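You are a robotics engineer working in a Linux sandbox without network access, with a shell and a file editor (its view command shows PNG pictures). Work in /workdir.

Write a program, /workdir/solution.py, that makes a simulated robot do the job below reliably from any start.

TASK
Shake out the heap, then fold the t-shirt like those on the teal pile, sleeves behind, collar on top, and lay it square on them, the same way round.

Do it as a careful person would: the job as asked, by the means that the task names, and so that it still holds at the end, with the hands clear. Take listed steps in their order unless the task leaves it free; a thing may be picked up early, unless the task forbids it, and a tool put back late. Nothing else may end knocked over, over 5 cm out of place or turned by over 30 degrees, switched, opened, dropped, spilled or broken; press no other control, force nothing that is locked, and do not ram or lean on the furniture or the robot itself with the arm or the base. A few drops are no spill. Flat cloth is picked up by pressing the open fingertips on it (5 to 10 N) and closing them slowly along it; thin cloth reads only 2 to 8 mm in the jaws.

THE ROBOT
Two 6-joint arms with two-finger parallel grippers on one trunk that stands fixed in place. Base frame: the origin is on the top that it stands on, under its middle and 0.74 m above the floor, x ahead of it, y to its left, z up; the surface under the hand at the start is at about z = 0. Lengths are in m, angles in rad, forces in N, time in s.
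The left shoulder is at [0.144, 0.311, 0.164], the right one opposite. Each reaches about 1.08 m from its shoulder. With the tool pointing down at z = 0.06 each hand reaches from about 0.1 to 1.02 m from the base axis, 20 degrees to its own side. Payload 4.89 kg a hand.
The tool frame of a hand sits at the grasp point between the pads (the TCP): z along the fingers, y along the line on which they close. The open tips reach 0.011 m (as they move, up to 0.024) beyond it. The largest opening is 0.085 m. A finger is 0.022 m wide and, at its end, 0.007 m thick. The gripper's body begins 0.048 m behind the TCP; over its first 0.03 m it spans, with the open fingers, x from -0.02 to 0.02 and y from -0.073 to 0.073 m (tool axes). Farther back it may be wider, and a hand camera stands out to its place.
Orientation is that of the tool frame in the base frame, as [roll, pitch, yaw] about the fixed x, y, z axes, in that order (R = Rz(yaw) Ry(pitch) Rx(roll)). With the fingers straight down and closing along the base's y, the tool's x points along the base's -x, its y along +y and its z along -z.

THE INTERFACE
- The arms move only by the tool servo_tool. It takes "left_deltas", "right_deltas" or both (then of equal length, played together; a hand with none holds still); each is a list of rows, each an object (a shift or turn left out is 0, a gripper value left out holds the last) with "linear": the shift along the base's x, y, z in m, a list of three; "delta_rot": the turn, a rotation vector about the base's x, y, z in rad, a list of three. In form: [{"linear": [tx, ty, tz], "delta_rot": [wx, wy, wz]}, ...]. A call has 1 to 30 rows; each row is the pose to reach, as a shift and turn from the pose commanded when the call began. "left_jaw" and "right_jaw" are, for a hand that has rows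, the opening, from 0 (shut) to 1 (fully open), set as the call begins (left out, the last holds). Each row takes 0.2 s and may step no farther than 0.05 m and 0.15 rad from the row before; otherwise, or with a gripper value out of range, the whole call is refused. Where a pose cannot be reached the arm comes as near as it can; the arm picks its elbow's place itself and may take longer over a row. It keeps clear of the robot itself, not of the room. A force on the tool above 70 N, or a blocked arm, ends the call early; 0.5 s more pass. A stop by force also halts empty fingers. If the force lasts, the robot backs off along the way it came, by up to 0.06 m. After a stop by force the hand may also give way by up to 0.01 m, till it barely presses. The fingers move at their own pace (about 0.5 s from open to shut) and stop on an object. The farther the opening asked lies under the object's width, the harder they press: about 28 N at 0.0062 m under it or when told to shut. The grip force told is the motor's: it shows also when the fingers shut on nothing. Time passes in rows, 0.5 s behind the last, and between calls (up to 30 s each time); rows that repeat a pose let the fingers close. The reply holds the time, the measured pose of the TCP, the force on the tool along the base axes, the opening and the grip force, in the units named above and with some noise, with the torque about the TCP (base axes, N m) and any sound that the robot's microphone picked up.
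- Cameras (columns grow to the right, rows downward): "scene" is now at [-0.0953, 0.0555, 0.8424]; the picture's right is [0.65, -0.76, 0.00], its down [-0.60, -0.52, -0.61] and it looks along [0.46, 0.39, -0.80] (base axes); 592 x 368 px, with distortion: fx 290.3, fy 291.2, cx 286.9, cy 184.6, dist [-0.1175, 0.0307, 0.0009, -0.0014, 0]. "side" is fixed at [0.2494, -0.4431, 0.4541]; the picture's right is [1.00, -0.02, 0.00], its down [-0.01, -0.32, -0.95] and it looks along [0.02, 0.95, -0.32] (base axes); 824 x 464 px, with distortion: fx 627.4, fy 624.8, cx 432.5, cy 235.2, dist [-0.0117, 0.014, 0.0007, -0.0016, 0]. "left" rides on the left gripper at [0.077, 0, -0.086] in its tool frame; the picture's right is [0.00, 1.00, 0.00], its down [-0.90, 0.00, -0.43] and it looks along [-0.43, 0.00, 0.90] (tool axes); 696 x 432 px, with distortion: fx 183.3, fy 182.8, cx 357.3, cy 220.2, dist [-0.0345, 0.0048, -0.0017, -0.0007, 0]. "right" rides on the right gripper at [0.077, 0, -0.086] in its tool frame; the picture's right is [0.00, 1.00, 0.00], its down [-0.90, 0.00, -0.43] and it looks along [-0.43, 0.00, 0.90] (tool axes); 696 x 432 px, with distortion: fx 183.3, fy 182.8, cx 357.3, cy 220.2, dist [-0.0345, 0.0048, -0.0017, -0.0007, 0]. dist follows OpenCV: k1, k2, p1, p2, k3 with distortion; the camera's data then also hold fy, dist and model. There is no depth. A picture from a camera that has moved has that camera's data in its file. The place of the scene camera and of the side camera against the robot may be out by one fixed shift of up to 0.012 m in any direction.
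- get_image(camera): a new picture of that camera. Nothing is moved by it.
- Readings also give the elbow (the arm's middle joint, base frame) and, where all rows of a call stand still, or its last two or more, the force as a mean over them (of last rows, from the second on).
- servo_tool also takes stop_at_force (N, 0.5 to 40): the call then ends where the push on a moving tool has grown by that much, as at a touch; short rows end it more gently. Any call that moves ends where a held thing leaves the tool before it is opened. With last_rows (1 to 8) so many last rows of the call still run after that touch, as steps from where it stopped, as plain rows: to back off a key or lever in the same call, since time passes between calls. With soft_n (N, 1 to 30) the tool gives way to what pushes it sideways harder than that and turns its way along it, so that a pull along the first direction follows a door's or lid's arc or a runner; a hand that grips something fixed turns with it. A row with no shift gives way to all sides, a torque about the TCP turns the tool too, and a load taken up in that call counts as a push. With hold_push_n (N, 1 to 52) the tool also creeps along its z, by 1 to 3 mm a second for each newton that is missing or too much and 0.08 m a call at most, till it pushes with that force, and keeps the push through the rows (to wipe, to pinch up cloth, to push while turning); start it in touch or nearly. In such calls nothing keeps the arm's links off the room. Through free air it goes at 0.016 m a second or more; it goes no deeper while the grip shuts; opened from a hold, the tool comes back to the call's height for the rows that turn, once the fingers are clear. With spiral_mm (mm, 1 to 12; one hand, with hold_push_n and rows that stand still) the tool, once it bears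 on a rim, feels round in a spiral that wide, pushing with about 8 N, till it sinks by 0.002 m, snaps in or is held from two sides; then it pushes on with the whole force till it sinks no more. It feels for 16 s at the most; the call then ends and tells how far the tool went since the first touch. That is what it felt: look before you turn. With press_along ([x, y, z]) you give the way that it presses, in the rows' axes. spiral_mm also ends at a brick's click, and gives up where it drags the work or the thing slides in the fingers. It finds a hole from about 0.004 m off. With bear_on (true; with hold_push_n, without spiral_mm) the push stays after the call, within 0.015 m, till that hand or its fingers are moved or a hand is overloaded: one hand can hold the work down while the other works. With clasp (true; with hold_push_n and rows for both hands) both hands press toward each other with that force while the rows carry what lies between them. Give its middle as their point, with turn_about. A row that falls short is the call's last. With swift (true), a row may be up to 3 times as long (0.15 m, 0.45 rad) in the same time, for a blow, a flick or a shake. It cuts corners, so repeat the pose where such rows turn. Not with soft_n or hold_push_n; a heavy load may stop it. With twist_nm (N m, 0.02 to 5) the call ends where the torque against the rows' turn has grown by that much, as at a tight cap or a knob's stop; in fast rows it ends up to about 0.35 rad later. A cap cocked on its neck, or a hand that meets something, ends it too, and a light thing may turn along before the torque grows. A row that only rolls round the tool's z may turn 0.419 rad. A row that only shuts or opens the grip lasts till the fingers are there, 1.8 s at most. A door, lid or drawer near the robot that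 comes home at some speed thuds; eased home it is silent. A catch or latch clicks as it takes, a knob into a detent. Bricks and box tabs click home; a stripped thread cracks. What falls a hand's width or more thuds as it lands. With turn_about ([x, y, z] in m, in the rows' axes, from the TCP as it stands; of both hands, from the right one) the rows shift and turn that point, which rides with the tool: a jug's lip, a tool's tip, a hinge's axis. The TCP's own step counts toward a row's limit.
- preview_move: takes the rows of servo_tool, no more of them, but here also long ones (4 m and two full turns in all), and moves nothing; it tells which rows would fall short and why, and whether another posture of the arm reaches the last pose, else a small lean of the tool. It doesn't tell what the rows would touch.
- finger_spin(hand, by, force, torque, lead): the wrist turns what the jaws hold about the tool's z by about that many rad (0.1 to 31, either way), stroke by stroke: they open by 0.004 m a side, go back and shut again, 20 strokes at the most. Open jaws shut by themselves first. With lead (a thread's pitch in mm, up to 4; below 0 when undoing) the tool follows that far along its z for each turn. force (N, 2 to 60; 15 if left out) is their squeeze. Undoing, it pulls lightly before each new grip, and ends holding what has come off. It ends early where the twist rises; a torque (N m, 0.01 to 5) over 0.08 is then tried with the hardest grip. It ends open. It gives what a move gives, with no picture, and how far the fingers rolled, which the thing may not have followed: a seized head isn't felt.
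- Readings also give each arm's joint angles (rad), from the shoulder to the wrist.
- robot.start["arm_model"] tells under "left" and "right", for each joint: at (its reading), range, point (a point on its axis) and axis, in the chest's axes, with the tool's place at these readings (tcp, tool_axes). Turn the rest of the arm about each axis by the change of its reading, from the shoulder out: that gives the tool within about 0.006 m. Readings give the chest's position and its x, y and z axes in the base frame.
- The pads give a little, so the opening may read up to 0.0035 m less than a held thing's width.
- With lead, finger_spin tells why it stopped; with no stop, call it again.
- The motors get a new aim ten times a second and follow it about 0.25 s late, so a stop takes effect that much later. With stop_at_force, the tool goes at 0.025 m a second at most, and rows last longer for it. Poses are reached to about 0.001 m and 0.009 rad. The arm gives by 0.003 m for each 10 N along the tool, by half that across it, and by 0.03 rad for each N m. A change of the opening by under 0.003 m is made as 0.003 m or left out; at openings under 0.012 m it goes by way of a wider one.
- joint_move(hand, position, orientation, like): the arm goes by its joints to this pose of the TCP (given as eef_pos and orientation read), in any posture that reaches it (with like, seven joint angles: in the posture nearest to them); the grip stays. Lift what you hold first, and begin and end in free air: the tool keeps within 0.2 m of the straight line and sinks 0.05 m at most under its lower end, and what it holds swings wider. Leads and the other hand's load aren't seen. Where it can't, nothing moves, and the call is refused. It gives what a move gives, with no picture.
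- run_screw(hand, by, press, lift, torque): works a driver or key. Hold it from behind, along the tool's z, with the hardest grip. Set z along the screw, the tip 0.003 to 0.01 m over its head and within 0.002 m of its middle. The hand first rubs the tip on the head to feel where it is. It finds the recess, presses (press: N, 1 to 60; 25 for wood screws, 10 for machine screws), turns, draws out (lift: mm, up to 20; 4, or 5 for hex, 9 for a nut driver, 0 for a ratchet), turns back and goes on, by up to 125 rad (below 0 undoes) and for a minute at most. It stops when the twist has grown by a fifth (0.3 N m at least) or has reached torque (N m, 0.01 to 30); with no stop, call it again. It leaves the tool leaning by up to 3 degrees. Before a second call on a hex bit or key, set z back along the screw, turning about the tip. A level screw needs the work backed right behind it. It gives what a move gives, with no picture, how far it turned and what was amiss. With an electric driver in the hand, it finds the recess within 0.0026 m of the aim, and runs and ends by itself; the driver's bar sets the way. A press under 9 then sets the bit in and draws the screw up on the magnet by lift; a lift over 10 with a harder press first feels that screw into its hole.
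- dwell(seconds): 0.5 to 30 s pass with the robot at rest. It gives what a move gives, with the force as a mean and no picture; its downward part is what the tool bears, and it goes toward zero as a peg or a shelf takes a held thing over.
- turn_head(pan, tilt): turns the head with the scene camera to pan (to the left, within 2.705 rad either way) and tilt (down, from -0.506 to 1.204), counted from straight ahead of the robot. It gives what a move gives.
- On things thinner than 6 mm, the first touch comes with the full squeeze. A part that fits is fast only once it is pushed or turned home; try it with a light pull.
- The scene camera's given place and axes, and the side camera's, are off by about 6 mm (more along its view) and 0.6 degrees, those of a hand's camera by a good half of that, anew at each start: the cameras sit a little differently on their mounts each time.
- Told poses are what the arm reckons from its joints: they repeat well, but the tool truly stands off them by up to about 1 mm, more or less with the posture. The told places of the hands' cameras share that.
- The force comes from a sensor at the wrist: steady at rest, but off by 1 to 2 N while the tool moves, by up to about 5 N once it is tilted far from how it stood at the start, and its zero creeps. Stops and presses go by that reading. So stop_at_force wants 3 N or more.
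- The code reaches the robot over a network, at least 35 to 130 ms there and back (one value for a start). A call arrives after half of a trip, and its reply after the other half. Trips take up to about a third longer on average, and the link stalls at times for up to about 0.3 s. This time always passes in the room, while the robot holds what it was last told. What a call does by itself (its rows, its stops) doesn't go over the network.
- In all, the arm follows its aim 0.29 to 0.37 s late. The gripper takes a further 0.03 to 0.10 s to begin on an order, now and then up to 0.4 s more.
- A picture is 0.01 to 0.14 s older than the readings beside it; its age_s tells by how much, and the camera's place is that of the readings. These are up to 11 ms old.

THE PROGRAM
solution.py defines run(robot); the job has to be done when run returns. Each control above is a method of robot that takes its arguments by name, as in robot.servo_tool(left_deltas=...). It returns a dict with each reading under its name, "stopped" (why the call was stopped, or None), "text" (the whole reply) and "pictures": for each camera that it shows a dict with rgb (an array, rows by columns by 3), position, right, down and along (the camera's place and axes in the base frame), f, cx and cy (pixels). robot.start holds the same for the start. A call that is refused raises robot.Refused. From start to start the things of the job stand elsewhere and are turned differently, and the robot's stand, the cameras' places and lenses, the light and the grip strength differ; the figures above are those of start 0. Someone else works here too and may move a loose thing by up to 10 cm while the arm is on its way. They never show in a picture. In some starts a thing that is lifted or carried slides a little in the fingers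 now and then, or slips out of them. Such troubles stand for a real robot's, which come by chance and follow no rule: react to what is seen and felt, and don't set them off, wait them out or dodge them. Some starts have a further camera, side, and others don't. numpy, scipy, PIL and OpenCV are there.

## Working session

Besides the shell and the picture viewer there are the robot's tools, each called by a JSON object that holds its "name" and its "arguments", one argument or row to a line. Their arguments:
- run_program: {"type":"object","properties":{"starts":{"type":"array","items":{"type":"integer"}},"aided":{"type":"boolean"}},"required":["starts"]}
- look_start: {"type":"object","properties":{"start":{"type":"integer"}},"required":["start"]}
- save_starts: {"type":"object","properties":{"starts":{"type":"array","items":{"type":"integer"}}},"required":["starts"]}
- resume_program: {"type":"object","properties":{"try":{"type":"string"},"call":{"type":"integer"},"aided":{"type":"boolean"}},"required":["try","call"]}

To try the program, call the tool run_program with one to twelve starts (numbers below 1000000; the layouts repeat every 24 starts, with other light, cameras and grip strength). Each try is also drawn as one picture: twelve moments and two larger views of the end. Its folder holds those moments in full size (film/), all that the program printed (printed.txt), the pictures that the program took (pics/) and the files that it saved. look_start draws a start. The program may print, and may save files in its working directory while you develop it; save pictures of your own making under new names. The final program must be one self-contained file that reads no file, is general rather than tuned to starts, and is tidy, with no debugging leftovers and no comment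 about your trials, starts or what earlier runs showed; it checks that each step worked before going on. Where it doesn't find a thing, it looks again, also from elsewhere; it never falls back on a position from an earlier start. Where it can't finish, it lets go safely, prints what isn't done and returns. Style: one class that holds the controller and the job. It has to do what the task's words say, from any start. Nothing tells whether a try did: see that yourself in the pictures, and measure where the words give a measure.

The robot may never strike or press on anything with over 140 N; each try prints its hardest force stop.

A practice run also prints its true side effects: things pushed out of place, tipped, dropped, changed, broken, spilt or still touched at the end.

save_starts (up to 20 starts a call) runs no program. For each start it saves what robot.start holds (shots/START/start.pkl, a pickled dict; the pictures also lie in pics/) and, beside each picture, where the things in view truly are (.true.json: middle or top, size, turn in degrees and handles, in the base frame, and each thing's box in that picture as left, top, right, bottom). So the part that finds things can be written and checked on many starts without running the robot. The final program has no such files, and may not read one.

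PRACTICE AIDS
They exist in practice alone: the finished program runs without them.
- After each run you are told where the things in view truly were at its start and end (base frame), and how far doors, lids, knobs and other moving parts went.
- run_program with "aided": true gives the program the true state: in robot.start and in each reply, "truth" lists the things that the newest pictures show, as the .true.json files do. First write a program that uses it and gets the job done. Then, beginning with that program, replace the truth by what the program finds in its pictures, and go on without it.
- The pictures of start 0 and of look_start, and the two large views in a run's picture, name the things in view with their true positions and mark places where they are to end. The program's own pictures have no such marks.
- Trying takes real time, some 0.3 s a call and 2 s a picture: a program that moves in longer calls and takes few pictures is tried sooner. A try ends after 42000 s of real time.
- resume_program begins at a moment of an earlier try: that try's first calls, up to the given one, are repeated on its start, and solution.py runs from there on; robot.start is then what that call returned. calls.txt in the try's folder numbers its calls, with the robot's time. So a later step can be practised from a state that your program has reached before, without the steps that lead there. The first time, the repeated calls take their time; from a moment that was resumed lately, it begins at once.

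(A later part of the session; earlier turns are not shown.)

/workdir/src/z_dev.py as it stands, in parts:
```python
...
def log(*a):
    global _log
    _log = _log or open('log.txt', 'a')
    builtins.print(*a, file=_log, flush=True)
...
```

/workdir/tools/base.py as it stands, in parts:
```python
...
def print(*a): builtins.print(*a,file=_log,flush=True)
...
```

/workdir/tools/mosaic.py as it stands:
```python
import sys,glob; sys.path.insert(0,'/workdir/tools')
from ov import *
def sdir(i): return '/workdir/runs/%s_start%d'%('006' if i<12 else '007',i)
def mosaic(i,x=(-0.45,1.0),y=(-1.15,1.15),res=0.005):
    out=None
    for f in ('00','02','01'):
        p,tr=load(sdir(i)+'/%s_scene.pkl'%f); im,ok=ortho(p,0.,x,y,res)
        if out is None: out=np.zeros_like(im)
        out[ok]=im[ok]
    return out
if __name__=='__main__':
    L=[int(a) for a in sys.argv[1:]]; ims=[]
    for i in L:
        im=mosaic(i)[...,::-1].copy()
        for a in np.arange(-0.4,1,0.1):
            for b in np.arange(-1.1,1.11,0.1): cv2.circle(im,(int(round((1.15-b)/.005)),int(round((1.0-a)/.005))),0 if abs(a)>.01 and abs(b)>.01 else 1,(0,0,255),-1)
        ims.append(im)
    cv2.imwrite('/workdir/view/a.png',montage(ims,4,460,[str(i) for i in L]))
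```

View /workdir/view/a.png

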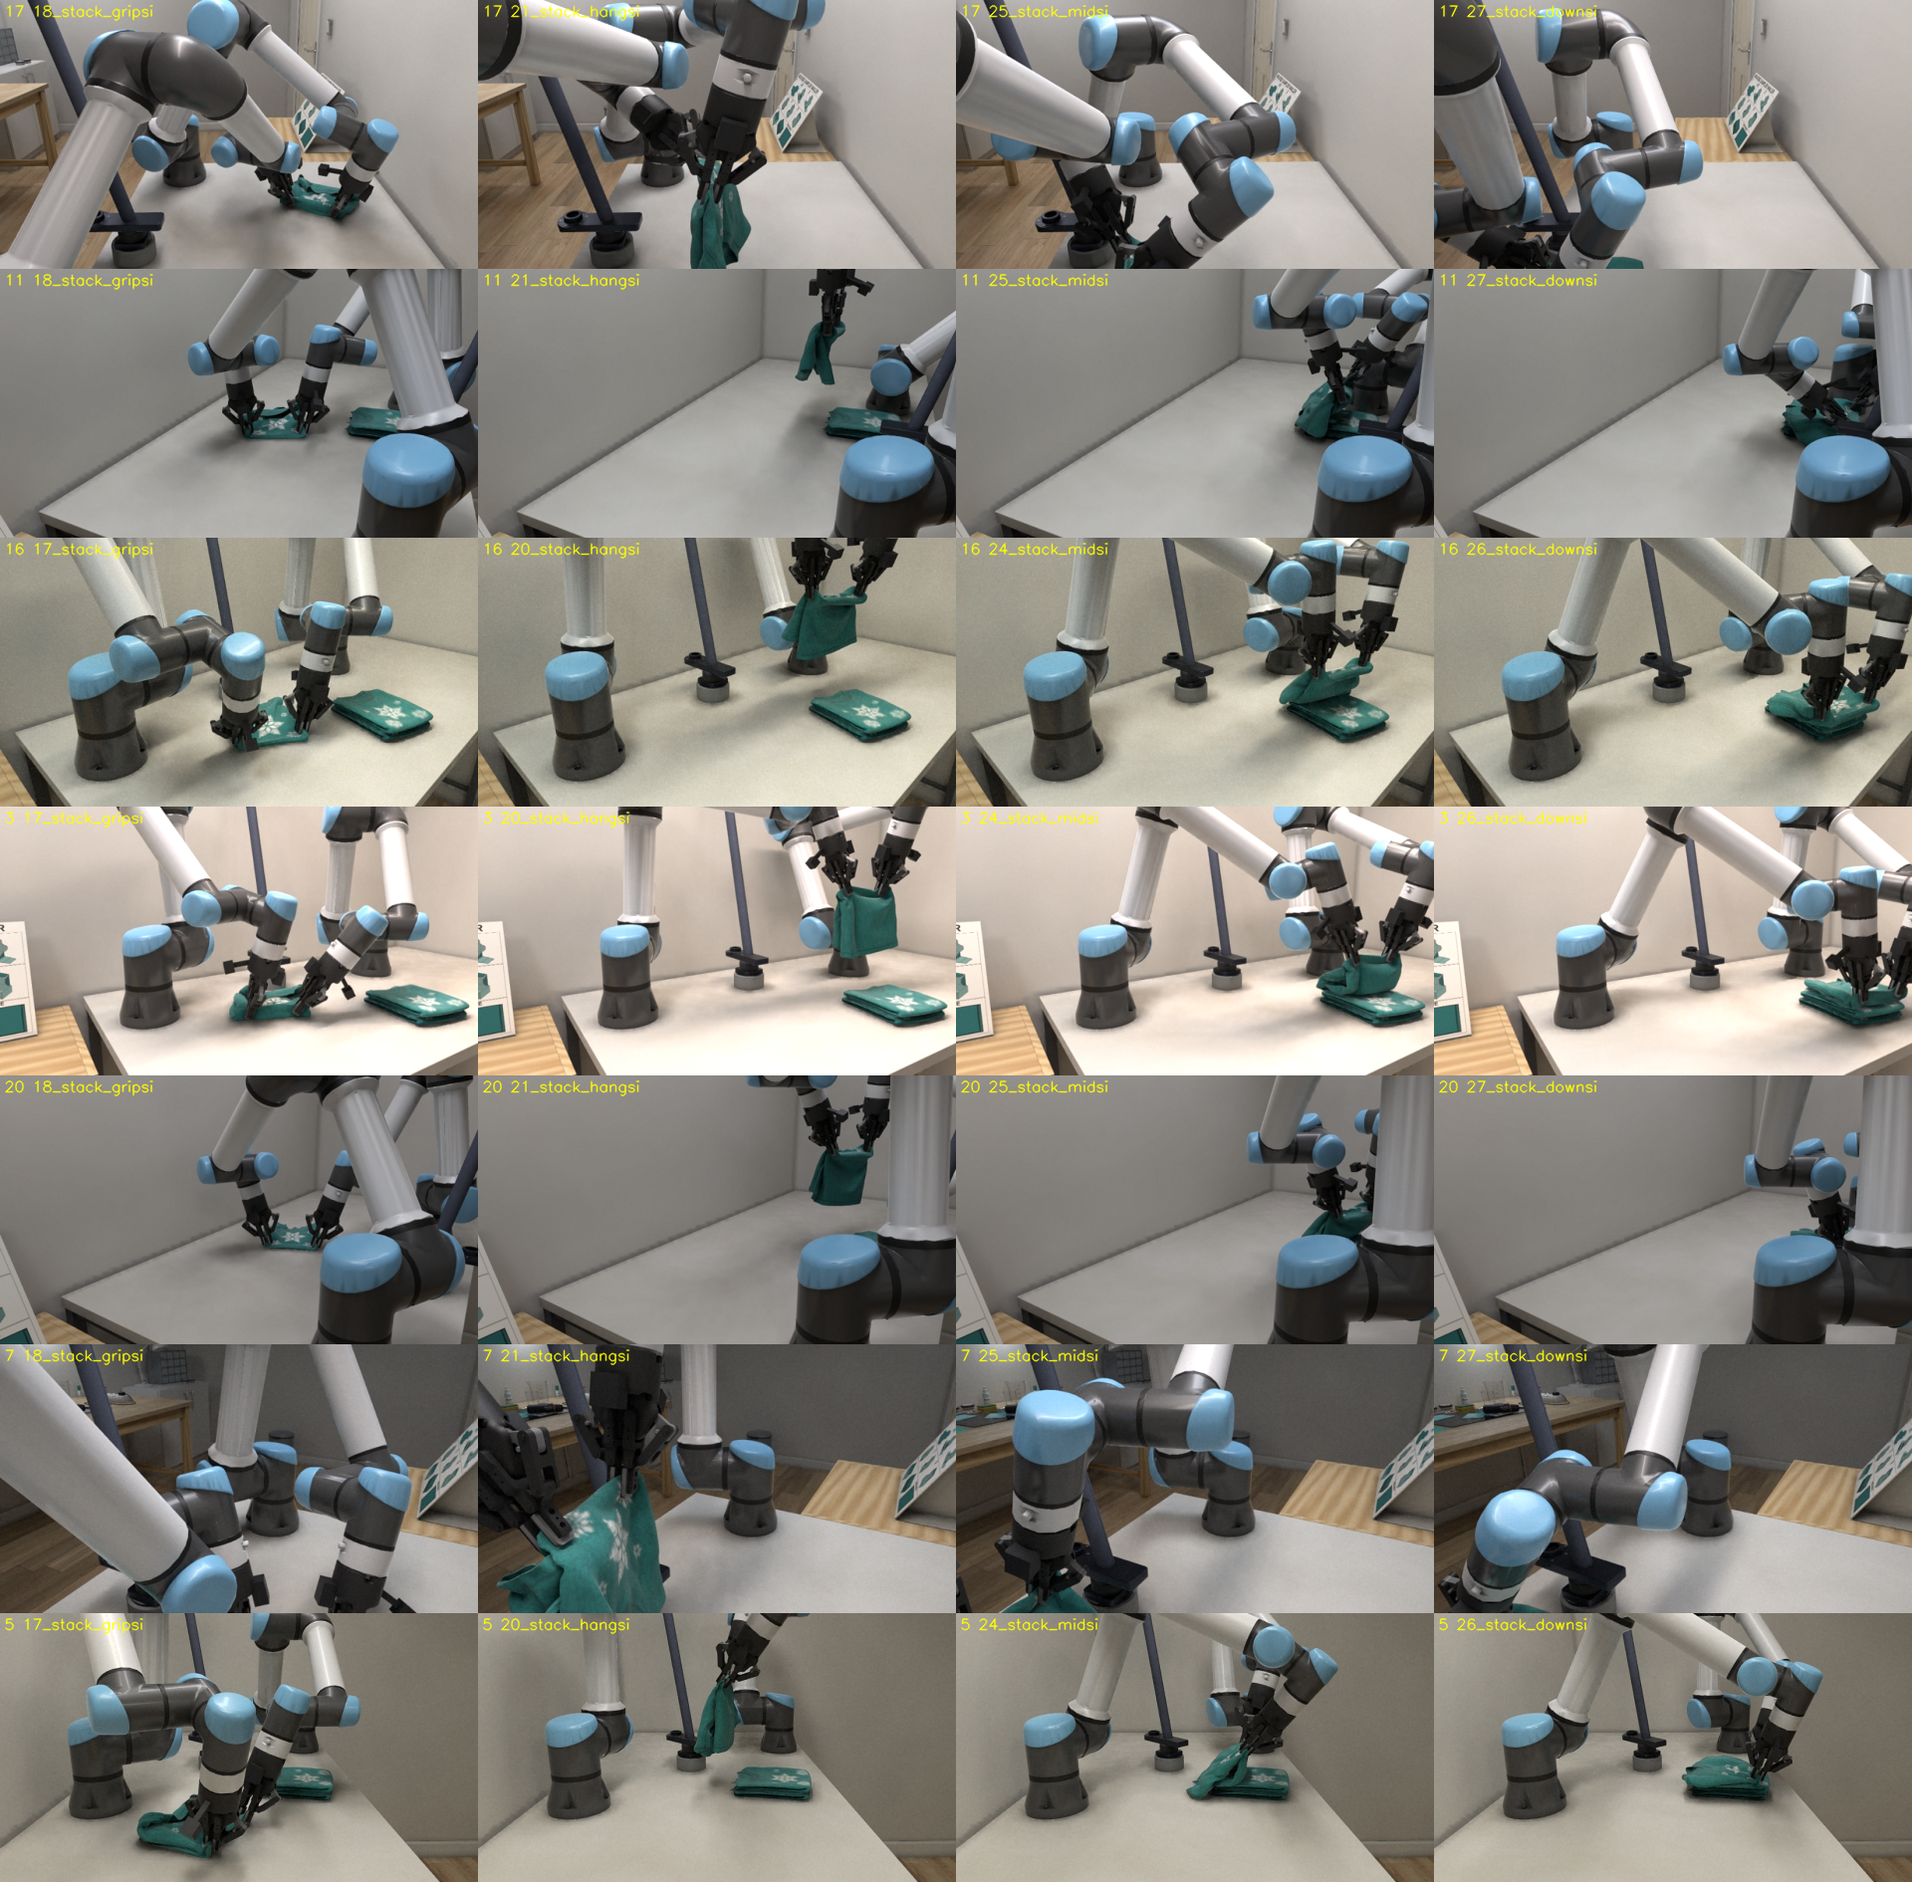

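```bash
cd /workdir; ls runs | head -80 | tr '\n' ' '; cat runs/023_start17/calls.txt | sed -n 70,110p | cut -c1-150; cat tools/off.py tools/mock.py
```

```text
003_start21 004_start4 005_start21 006_start0 006_start1 006_start10 006_start11 006_start2 006_start3 006_start4 006_start5 006_start6 006_start7 006_start8 006_start9 007_start12 007_start13 007_start14 007_start15 007_start16 007_start17 007_start18 007_start19 007_start20 007_start21 007_start22 007_start23 008_start20 009_start10 009_start12 009_start20 010_start20 011_start20 012_start20 013_start20 014_start20 015_start20 016_start116 016_start140 016_start20 016_start44 016_start68 016_start92 017_start116 017_start140 017_start164 017_start188 017_start20 017_start212 017_start236 017_start260 017_start284 017_start44 017_start68 017_start92 018_start116 018_start140 018_start164 018_start188 018_start20 018_start44 018_start68 018_start92 019_start20 020_start0 020_start1 020_start10 020_start11 020_start12 020_start14 020_start17 020_start18 020_start2 020_start20 020_start6 020_start8 021_start0 021_start1 021_start10 021_start11 70 166.0 s servo_tool
71 167.5 s servo_tool
72 169.1 s servo_tool
73 173.1 s servo_tool
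74 173.2 s get_image
75 173.3 s get_image
76 173.4 s get_image
77 175.2 s servo_tool
78 178.0 s servo_tool
79 178.1 s get_image
80 180.4 s servo_tool
81 180.6 s get_image
82 184.8 s servo_tool
83 186.1 s servo_tool
84 187.2 s servo_tool
85 188.6 s servo_tool
86 189.9 s servo_tool
87 191.2 s servo_tool
88 191.3 s get_image
89 191.4 s get_image
90 191.6 s get_image
91 197.3 s servo_tool
92 201.7 s servo_tool
93 202.8 s dwell
94 202.9 s get_image
95 203.0 s get_image
96 203.1 s get_image
97 203.2 s get_image
98 205.8 s servo_tool
99 205.9 s get_image
100 206.0 s get_image
101 208.4 s servo_tool
102 208.5 s get_image
103 208.6 s get_image
104 208.7 s get_image
105 211.8 s servo_tool
106 215.9 s servo_tool
107 216.0 s get_image
import sys,glob,pickle,time; sys.path.insert(0,'/workdir/tools')
import numpy as np, cv2
from mosaic import sdir, load, mosaic, montage
np.set_printoptions(precision=3,suppress=True,linewidth=200)
NS={}; exec(compile(''.join(open(f).read() for f in sorted(glob.glob('/workdir/src/[a-y]_*.py'))),'sol','exec'),NS); SF=NS['ShirtFolder']
from scipy.spatial.transform import Rotation
def setpose(s,h,pose):
    pose=np.array(pose,float); P,R=s.frame(pose); q,_=s.arm(h,pose)
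    s.state[h+'_eef_pos']=P.tolist(); s.state[h+'_orientation']=Rotation.from_matrix(R).as_euler('xyz').tolist()
    s.state[h+'_joint angles']=[float(q['q1']),0,0,0,0,0,float(q['q6'])]
class Fake:
    def __init__(s): s.start={}; s.next=None
    def get_image(s,camera): return {'pictures':{camera:s.next}}
def parked():
    s=SF(Fake()); setpose(s,'left',[.42,.45,.396,0,0,0]); setpose(s,'right',[.42,-.45,.396,0,0,0]); return s
def pic(s,f,cam): s.robot.next=load(f)[0]; return s.picture(cam)
def survey(s,i): return [pic(s,sdir(i)+'/%s.pkl'%f,f[3:]) for f in ('00_scene','01_scene','02_scene','03_left','04_right')]
"""kinematic mock: no cloth physics; the shirt's outline is scripted by stage"""
from off import *
import os
src=''.join(open(f).read() for f in sorted(glob.glob('/workdir/src/*.py'))); G={}; exec(compile(src,'solution','exec'),G); open('/tmp/sol.py','w').write(src)
L=pickle.load(open('/workdir/tools/layouts.pkl','rb'))
class Mock:
    class Refused(Exception): pass
    def __init__(m,i):
        m.i=i; m.start=pickle.load(open('/workdir/shots/%d/start.pkl'%i,'rb')); m.s=s=SF(m); s.state=dict(m.start); s.table=L[i]['table']; s.pile=L[i]['pile']; m.worst={}; m.n=0; m.rel=[]
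        c=L[i]['cuffs']; a=s.angle(c[1]-c[0]); m.poly=c.mean(0)+np.array([(-.125,.012),(-.08,-.05),(-.04,-.09),(.04,-.09),(.085,-.04),(.126,0),(.085,.04),(.04,.09),(-.04,.09),(-.07,.05)])@s.axes(a); m.print=None
    def reply(m): return dict(m.s.state,stopped=None)
    def turn_head(m,pan,tilt): m.s.state['head pan, tilt']=[pan,tilt]; m.s.state['t']+=1.3; return m.reply()
    def dwell(m,seconds): m.s.state['t']+=seconds; return m.reply()
    def servo_tool(m,**k):
        s=m.s; P={}; n=0
        for h in ('left','right'):
            rows=k.get(h+'_deltas')
            if rows is None: continue
            assert 0<len(rows)<=30 and n in(0,len(rows)); n=len(rows)
            p0,R0=s.frame(s.pose(h)); pl,Rl=p0,R0; P[h]=[]; f=3 if k.get('swift') else 1
            for r in rows:
                p=p0+r.get('linear',[0,0,0]); R=Rotation.from_rotvec(r.get('delta_rot',[0,0,0])).as_matrix()@R0
                assert np.linalg.norm(p-pl)<=0.05*f and Rotation.from_matrix(R@Rl.T).magnitude()<=0.15*f,(p-pl,Rotation.from_matrix(R@Rl.T).magnitude())
                pl,Rl=p,R; s.state[h+'_eef_pos']=p.tolist(); s.state[h+'_orientation']=Rotation.from_matrix(R).as_euler('xyz').tolist(); q=s.pose(h); setpose(s,h,q); P[h].append(q)
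            if h+'_jaw' in k:
                was=s.state[h+'_grip_width']; s.state[h+'_grip_width']=max(0.085*k[h+'_jaw'],0.004)
                if was<0.005 and k[h+'_jaw']>0: m.rel.append(P[h][0][:2])
                if k[h+'_jaw']==0: m.got=np.array([s.pose(x)[:2] for x in m.job.busy])
        sp={}
        for h in ('left','right'):
            sl,sp[h]=s.slack(h,np.array(P.get(h,[s.pose(h)]*n))); key=(m.job.step,'free' if k.get('swift') else 'work'); m.worst[key]=min(m.worst.get(key,1),sl.min())
            if sl.min()<-0.008: G['log']('NEG',h,np.round(sl,3),P.get(h,[0]*n)[sl.argmin()])
        ap=s.apart(sp['left'],sp['right']); m.worst[key]=min(m.worst[key],ap.min())
        if ap.min()<-0.008: G['log']('NEG apart',np.round(ap,3))
        if m.rel: m.released(np.array(m.rel)); m.rel=[]
        s.state['t']=round(s.state['t']+0.2*n+0.6+(0.6 if 'hold_push_n' in k else 0),1); return m.reply()
    def released(m,p):
        s=m.s; m.n+=1; c=p.mean(0); a=s.angle(p[0]-p[-1])-np.pi/2; sym=lambda h:np.vstack([h,np.array(h)[::-1]*[1,-1]])
        if m.n==1 and np.cos(m.job.place[1])<0: a+=np.pi
        if m.n==1: m.poly=c+sym([(-.31,.157),(-.07,.157),(-.05,.22),(.015,.25)])@s.axes(a); m.print=c-0.05*s.unit(a)
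        if m.n==2: a=a+np.pi*(np.cos(a-m.job.place[1])<0); m.c,m.a=c-0.2*s.unit(a),a; m.half=np.array([(0.22,0.157),(-0.04,0.157),(-0.03,0.215),(-0.11,0.26),(-0.21,0.058),(-0.22,0.05),(-0.212,0)]); m.poly=m.c+sym(m.half)@s.axes(a); m.print=None
        strip=np.array([(.22,.09),(-.195,.09),(-.21,.058),(-.22,.05),(-.212,0)])
        if m.n==3:
            sg=np.sign((m.got.mean(0)-m.c)@s.axes(m.a)[1]); m.poly=m.c+np.vstack([strip,m.half[::-1]*[1,-1]])*[1,sg]@s.axes(m.a)
        if m.n==4: m.poly=m.c+sym(strip)@s.axes(m.a)
        if m.n==5: m.poly=m.c+sym([(.245,0),(.25,.05),(.225,.095),(.025,.09)])@s.axes(m.a); m.print=m.c+0.1*s.unit(m.a)
        if m.n==6: m.poly=None
    def get_image(m,camera):
        s=m.s
        if camera in('scene','side'):
            k=int(round(s.state['head pan, tilt'][0]/0.9))+1; return {'pictures':{camera:load(sdir(m.i)+'/%02d_scene.pkl'%k)[0]}}
        l=s.lens(camera); P,R=s.frame(s.pose(camera)); p=dict(l,position=P+R@l['position'],**{k:R@l[k] for k in('right','down','along')})
        im=np.full(l['rgb'].shape,150,'u1')
        def draw(poly,z,col):
            poly=np.vstack([np.linspace(a,b,12) for a,b in zip(poly,np.roll(poly,-1,0))]); u,v,ok=s.project(p,np.c_[poly,np.full(len(poly),z)])
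            if ok.sum()>2: cv2.fillPoly(im,[np.round(np.c_[u,v][ok]*16).astype('i4')],col,cv2.LINE_AA,4)
        star=np.array([(0.045 if k%2 else 0.025)*s.unit(k*np.pi/6) for k in range(12)])
        if m.poly is not None: draw(m.poly,0.004,(45,110,100))
        if m.poly is not None and m.print is not None: draw(m.print+star,0.004,(160,160,160))
        q=s.pile; draw(q['centre']+q['size']/2*np.array([(1,1),(1,-1),(-1,-1),(-1,1)])@s.axes(q['heading']),0.038,(45,110,100)); draw(q['centre']-0.03*s.unit(q['heading'])+star,0.042,(160,160,160))
        p['rgb']=im; return {'pictures':{camera:p}}
if __name__=='__main__':
    for i in map(int,sys.argv[1:]):
        d='/tmp/mock_start%d'%i; os.system('rm -rf %s; mkdir %s'%(d,d)); os.chdir(d); G['_log']=None; G['variant'](i); t=time.time()
        m=Mock(i); m.job=G['Dev'](m); m.job.extra=False; m.job.do_job()
        print(i,'t',m.s.state['t'],'cpu %.0f'%(time.time()-t),'released',m.n,{k:round(float(v),3) for k,v in m.worst.items() if v<-0.002},flush=True)
```

```bash
cd /workdir; for s in 2 3 4 5 7 11 13 16 17 20; do echo "== $s $(grep VARIANT runs/023_start$s/log.txt)"; grep -A2 "PLAN halve" runs/023_start$s/log.txt | cut -c1-190; done; SKIP=1 tools/py tools/v.py 023 16,20,17,3,2 560 3 r:halve_downsi r:halve_downle r:halve_downri
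```

```text
== 2 VARIANT {'carry': 'one', 'roll': 0.15, 'arc': 0.55}
PLAN halve cost 1.1 apart 0.020
PLAN   left slack 0.011 [ 0.403  0.193  0.005 -1.166 -0.01   0.404] [ 0.548 -0.143  0.02  -1.166  0.156 -0.379] spin 0 leans 0.40 0.41
PLAN   right slack 0.028 [ 0.26   0.132  0.003  1.976 -0.236  0.171] [ 0.405 -0.205  0.02   1.976  0.036 -0.653] spin 0 leans 0.29 0.65
== 3 VARIANT {'carry': 'along', 'roll': 0.15, 'arc': 0.55}
PLAN halve cost 2.8 apart 0.013
PLAN   left slack 0.013 [ 0.471 -0.212  0.002 -3.656  0.183  0.069] [ 0.154 -0.033  0.02  -3.656 -0.203  0.524] spin 0 leans 0.20 0.56
PLAN   right slack 0.012 [ 0.395 -0.347  0.005 -0.514  0.253 -0.315] [ 0.078 -0.168  0.02  -0.514 -0.77   0.263] spin 0 leans 0.40 0.81
== 4 VARIANT {'carry': 'one', 'roll': 0.3, 'arc': 0.8}
PLAN halve cost 2.0 apart 0.021
PLAN   left slack 0.015 [ 0.358  0.059  0.005 -0.936 -0.102  0.391] [ 0.574 -0.234  0.02  -0.936  0.115 -0.074] spin 0 leans 0.40 0.14
PLAN   right slack 0.031 [ 0.251 -0.02   0.005  2.206 -0.343  0.213] [ 0.467 -0.313  0.02   2.206  0.213 -0.592] spin 0 leans 0.40 0.63
== 5 VARIANT {'carry': 'along', 'roll': 0.3, 'arc': 0.8}
PLAN halve cost 23.7 apart -0.011
PLAN   left slack 0.026 [ 0.597 -0.153  0.005 -2.806  0.305  0.265] [ 0.248 -0.275  0.02  -2.806 -0.133  0.55 ] spin 0 leans 0.40 0.57
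PLAN   right slack 0.009 [ 0.648 -0.299  0.005  0.336  0.403 -0.018] [ 0.299 -0.421  0.02   0.336 -0.026 -0.405] spin 0 leans 0.40 0.41
== 7 VARIANT {'carry': 'along', 'roll': 0.3, 'arc': 0.55}
PLAN halve cost 2.3 apart 0.016
PLAN   left slack 0.012 [ 0.198  0.229  0.003 -1.413 -0.109 -0.271] [ 0.257 -0.143  0.02  -1.413 -0.022 -0.394] spin 0 leans 0.29 0.39
PLAN   right slack 0.032 [0.336 0.252 0.005 1.729 0.089 0.394] [ 0.396 -0.121  0.02   1.729  0.416 -0.625] spin 0 leans 0.40 0.75
== 11 VARIANT {'carry': 'across', 'roll': 0.15, 'arc': 0.8}
PLAN halve cost 0.9 apart 0.026
PLAN   left slack 0.043 [ 0.406  0.24   0.005 -1.166 -0.01   0.404] [ 0.545 -0.085  0.02  -1.166  0.156 -0.379] spin 0 leans 0.40 0.41
PLAN   right slack 0.021 [ 0.262  0.179  0.002  1.976 -0.187  0.056] [ 0.401 -0.146  0.02   1.976  0.177 -0.794] spin 0 leans 0.20 0.81
== 13 VARIANT {'carry': 'one', 'roll': 0.3, 'arc': 0.55}
PLAN halve cost 3.3 apart 0.025
PLAN   left slack 0.012 [ 0.473 -0.136  0.005 -0.498  0.401 -0.047] [ 0.146  0.042  0.02  -0.498 -0.334  0.217] spin 0 leans 0.40 0.40
PLAN   right slack 0.001 [ 0.406 -0.259  0.005  2.643  0.258 -0.311] [ 0.079 -0.081  0.02   2.643 -0.477 -0.047] spin 0 leans 0.40 0.48
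== 16 VARIANT {'carry': 'across', 'roll': 0.15, 'arc': 0.8}
PLAN halve cost 2.2 apart 0.017
PLAN   left slack 0.010 [ 0.489 -0.165  0.005 -0.516  0.4   -0.054] [ 0.17   0.015  0.02  -0.516 -0.481  0.383] spin 0 leans 0.40 0.61
PLAN   right slack 0.014 [ 0.413 -0.299  0.005  2.626  0.252 -0.315] [ 0.095 -0.118  0.02   2.626 -0.77   0.064] spin 0 leans 0.40 0.77
== 17 VARIANT {'carry': 'along', 'roll': 0.15, 'arc': 0.55}
PLAN halve cost 2.4 apart 0.057
PLAN   left slack 0.033 [ 0.261  0.026  0.005  1.002 -0.328 -0.235] [0.46  0.338 0.02  1.002 0.304 0.755] spin 0 leans 0.40 0.81
PLAN   right slack 0.001 [ 0.406 -0.067  0.005  1.002 -0.075 -0.397] [0.606 0.245 0.02  1.002 0.076 0.113] spin 0 leans 0.40 0.14
== 20 VARIANT {'carry': 'across', 'roll': 0.3, 'arc': 0.55}
PLAN halve cost 1.0 apart 0.024
PLAN   left slack 0.021 [ 0.402  0.193  0.006 -1.19  -0.046  0.52 ] [ 0.545 -0.163  0.02  -1.19   0.139 -0.39 ] spin 0 leans 0.52 0.41
PLAN   right slack 0.021 [ 0.264  0.137  0.003  1.951 -0.232  0.176] [ 0.407 -0.219  0.02   1.951  0.158 -0.798] spin 0 leans 0.29 0.81
```

View /workdir/view/a.png

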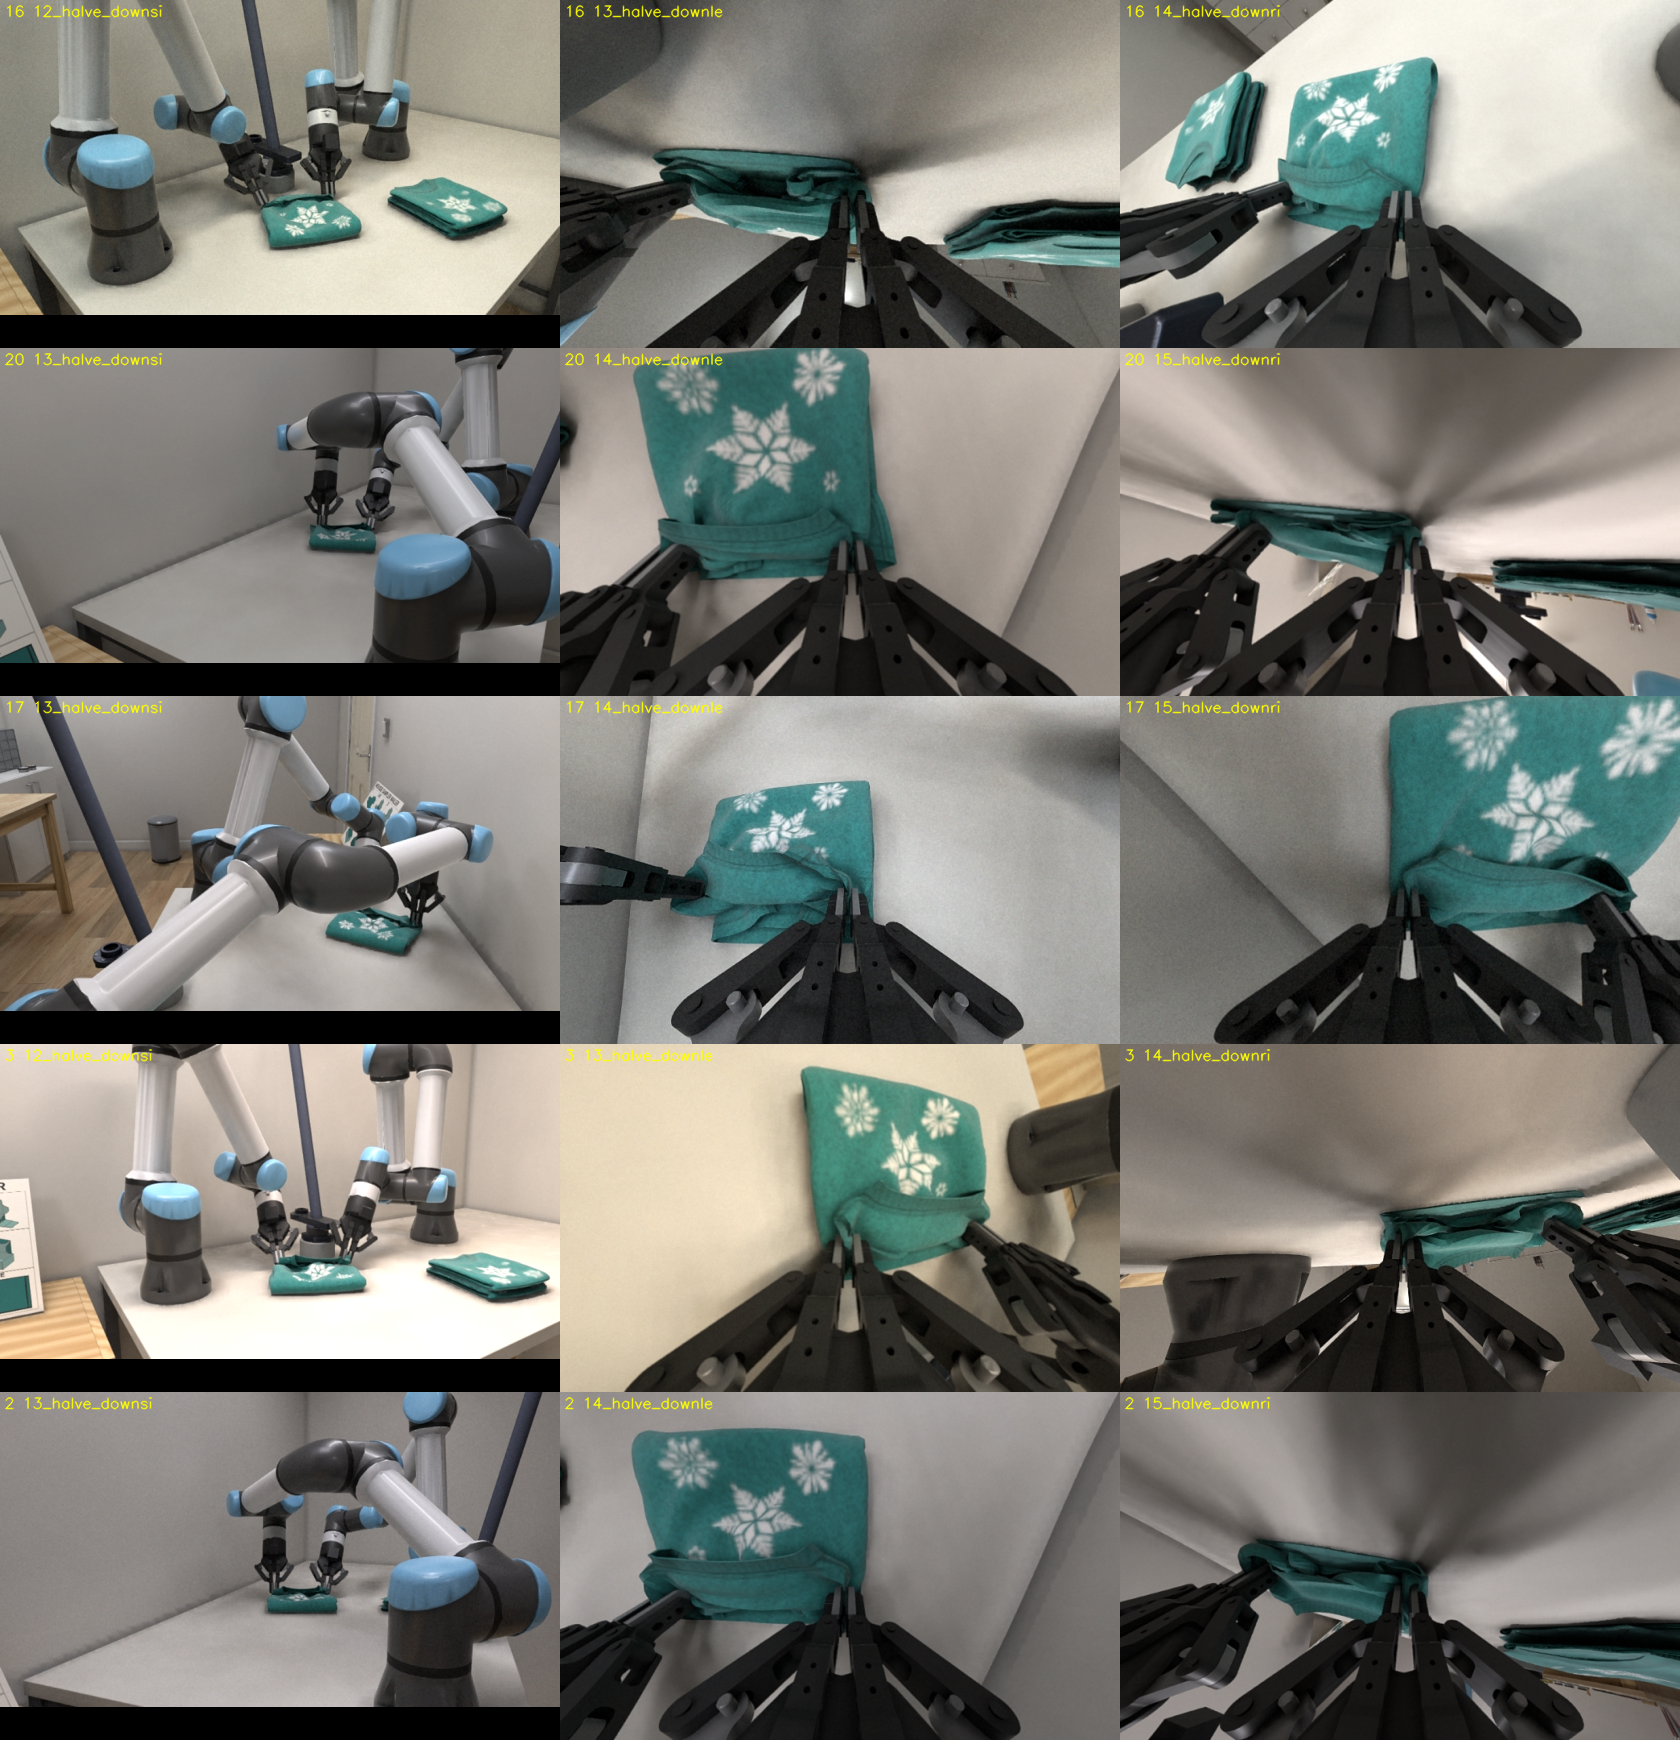

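```bash
cd /workdir; sed -n '/STEP shake_out/,/DONE shake_out/p' runs/023_start0/log.txt | cut -c1-230; sed -n '/STEP turn_over/,/DONE turn_over/p' runs/023_start12/log.txt | cut -c1-230; cat > /tmp/span.py <<'E'
import re,glob,numpy as np
for d in sorted(glob.glob('/workdir/runs/023*'),key=lambda d:int(d.split('start')[1])):
    t=open(d+'/log.txt').read(); t=t[t.index('STEP shake_out'):t.index('DONE shake_out')]; o=[]
    for l in t.split('\n'):
        a=re.findall(r'\[([^\]]*)\]',l)
        if 'servo' in l and len(a)==4:
            a=[np.array(x.split(),float) for x in a]
            if a[0][2]>0.3:
                u=a[0][:2]-a[2][:2]; n=np.linalg.norm(u); o.append('%.3f/%.1f'%(n,(a[3]-a[1])[:2]@u/n/2))
    print(d.split('start')[1],*o)
E
tools/py /tmp/span.py
```

```text
STEP shake_out 22.8 
PLAN shake_out cost 1.2 apart 0.027
PLAN   left slack 0.015 [ 0.211  0.332  0.007 -0.181  0.503 -0.031] [ 0.36   0.266  0.04  -0.141  0.008  0.059] spin 2 leans 0.50 0.06
PLAN   right slack 0.018 [ 0.324  0.171  0.002  0.116  0.007 -0.06 ] [ 0.598 -0.043  0.04   0.156 -0.191 -0.059] spin 2 leans 0.06 0.20
    servo_tool 6 t 27.6 real 3 L [ 0.211  0.332  0.092 -0.184  0.506 -0.034] [-0.2, -0.8, -0.5] 0.0592 R [ 0.325  0.17   0.087  0.117  0.007 -0.05 ] [0.3, 0.2, 0.1] 0.0601 
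    servo_tool 3 t 28.9 real 16 L [ 0.212  0.331  0.009 -0.185  0.507 -0.03 ] [-1.6, -0.4, 4.5] 0.0595 R [ 0.324  0.171  0.003  0.117  0.008 -0.066] [0.2, 0.2, 0.4] 0.0601 
    servo_tool 1 t 30.6 real 42 L [ 0.212  0.331  0.01  -0.186  0.501 -0.023] [-1.0, -2.1, 8.0] 0.0415 R [ 0.324  0.172 -0.001  0.117  0.008 -0.069] [-1.4, -1.3, 8.1] 0.0428 
    servo_tool 1 t 32.7 real 65 L [ 0.212  0.331  0.012 -0.181  0.503 -0.027] [-0.2, -1.0, 7.4] 0.0267 R [ 0.324  0.173  0.001  0.117  0.009 -0.073] [-0.6, 2.2, 8.1] 0.026 
    servo_tool 1 t 34.4 real 67 L [ 0.211  0.331  0.012 -0.181  0.504 -0.03 ] [-0.4, -2.8, 8.1] 0.0149 R [ 0.324  0.172  0.002  0.117  0.01  -0.069] [0.7, 0.0, 8.8] 0.0139 
    servo_tool 1 t 36.1 real 70 L [ 0.212  0.331  0.013 -0.181  0.504 -0.03 ] [-0.5, 0.0, 8.2] 0.0059 R [ 0.324  0.172  0.002  0.119  0.011 -0.076] [-0.6, 1.0, 8.8] 0.0047 
PINCH shake_out [0.0059, 0.0047]
    servo_tool 17 t 40.5 real 155 L [ 0.117  0.022  0.398 -0.145  0.007  0.068] [2.4, -3.5, -0.2] 0.0059 R [ 0.298 -0.216  0.396  0.152  0.008 -0.053] [-2.4, 3.5, -0.1] 0.0043 
    servo_tool 1 t 41.4 real 30 L [ 0.114  0.029  0.401 -0.138  0.003  0.058] [4.6, -7.2, -0.9] 0.0059 R [ 0.306 -0.221  0.4    0.16   0.017 -0.061] [-4.8, 6.9, 0.2] 0.0047 
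    servo_tool 14 t 44.9 real 125 L [ 0.112  0.031  0.399 -0.143  0.008  0.057] [5.2, -7.2, -0.1] 0.0059 R [ 0.306 -0.222  0.401  0.156  0.008 -0.064] [-4.9, 7.1, -0.1] 0.0047 
    servo_tool 13 t 48.3 real 120 L [ 0.384  0.237  0.041 -0.145  0.004  0.058] [3.9, -7.0, 0.9] 0.0059 R [ 0.576 -0.015  0.041  0.151 -0.188 -0.058] [-4.8, 6.1, 0.8] 0.0047 
    servo_tool 5 t 50.0 real 33 L [ 0.38   0.243  0.164 -0.132  0.015  0.056] [-0.1, -0.7, 0.1] 0.026 R [ 0.571 -0.019  0.163  0.153 -0.198 -0.049] [0.1, 0.5, 0.3] 0.0257 
DONE shake_out 50.0 (array([0.36, 0.02]), np.float64(0.6544984694978693)) 
STEP turn_over 57.2 
PLAN turn_over cost 0.2 apart 0.072
PLAN   left slack 0.039 [ 0.242  0.134 -0.002 -0.986 -0.05  -0.033] [ 0.446  0.366  0.012 -0.916 -0.048 -0.037] spin 4 leans 0.06 0.06
PLAN   right slack 0.026 [ 0.393 -0.094 -0.002 -0.986 -0.05  -0.033] [ 0.615  0.146  0.012 -0.916 -0.189  0.105] spin 4 leans 0.06 0.22
    servo_tool 6 t 59.5 real 2 L [ 0.242  0.134  0.084 -0.989 -0.045 -0.033] [0.0, -0.3, 0.8] 0.0592 R [ 0.393 -0.094  0.083 -0.985 -0.055 -0.034] [0.4, -0.3, 0.4] 0.0592 
    servo_tool 3 t 60.8 real 9 L [ 0.242  0.134 -0.002 -0.986 -0.044 -0.034] [0.1, 0.0, 1.2] 0.0592 R [ 0.394 -0.094 -0.003 -0.992 -0.048 -0.029] [0.5, 0.2, 0.1] 0.0592 
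    servo_tool 1 t 62.1 real 29 L [ 0.242  0.133  0.    -0.986 -0.045 -0.027] [-1.6, -1.6, 9.3] 0.0407 R [ 0.394 -0.094 -0.    -0.992 -0.047 -0.03 ] [-0.5, 0.0, 5.9] 0.0428 
    servo_tool 1 t 67.8 real 127 L [ 0.243  0.134  0.001 -0.987 -0.052 -0.032] [-1.9, 1.2, 6.5] 0.0275 R [ 0.394 -0.094  0.001 -0.991 -0.052 -0.032] [1.0, -0.3, 6.4] 0.0273 
    servo_tool 1 t 69.2 real 31 L [ 0.243  0.134  0.002 -0.985 -0.052 -0.035] [0.3, 0.8, 6.4] 0.0141 R [ 0.395 -0.093  0.002 -0.991 -0.054 -0.035] [1.0, 1.6, 6.7] 0.0145 
    servo_tool 1 t 74.9 real 147 L [ 0.243  0.133  0.002 -0.984 -0.056 -0.032] [0.2, 0.5, 7.0] 0.0063 R [ 0.395 -0.093  0.002 -0.992 -0.052 -0.039] [1.7, 1.6, 7.3] 0.0067 
PINCH turn_over [0.0063, 0.0067]
    servo_tool 20 t 80.0 real 105 L [ 0.137  0.111  0.487 -0.938 -0.046 -0.034] [-0.1, 0.2, 0.3] 0.0053 R [ 0.302 -0.113  0.486 -0.927 -0.042 -0.028] [0.0, 0.6, -1.1] 0.0036 
    servo_tool 20 t 84.7 real 116 L [ 0.447  0.366  0.012 -0.912 -0.041 -0.037] [-0.5, -0.7, 1.0] 0.0057 R [ 0.615  0.146  0.012 -0.918 -0.188  0.104] [-0.3, -0.5, -0.4] 0.0036 
    servo_tool 5 t 86.4 real 38 L [ 0.482  0.393  0.094 -0.918 -0.047 -0.036] [-0.3, 0.1, 0.7] 0.0256 R [ 0.651  0.174  0.093 -0.918 -0.188  0.104] [-0.3, -0.1, -1.0] 0.0256 
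DONE turn_over 86.4 None Traceback (most recent call last):
  File "/tmp/span.py", line 7, in <module>
    a=[np.array(x.split(),float) for x in a]
       ~~~~~~~~^^^^^^^^^^^^^^^^^
ValueError: could not convert string to float: '-0.2,'
```

```bash
cd /workdir; R=0.33 SKIP=1 tools/py tools/v.py 023 2,3,4,11,13,16 320 6 'spread_out_look#1' 'spread_out_look#-1' 'halve_look#-1'
```

```text
(no output)
```

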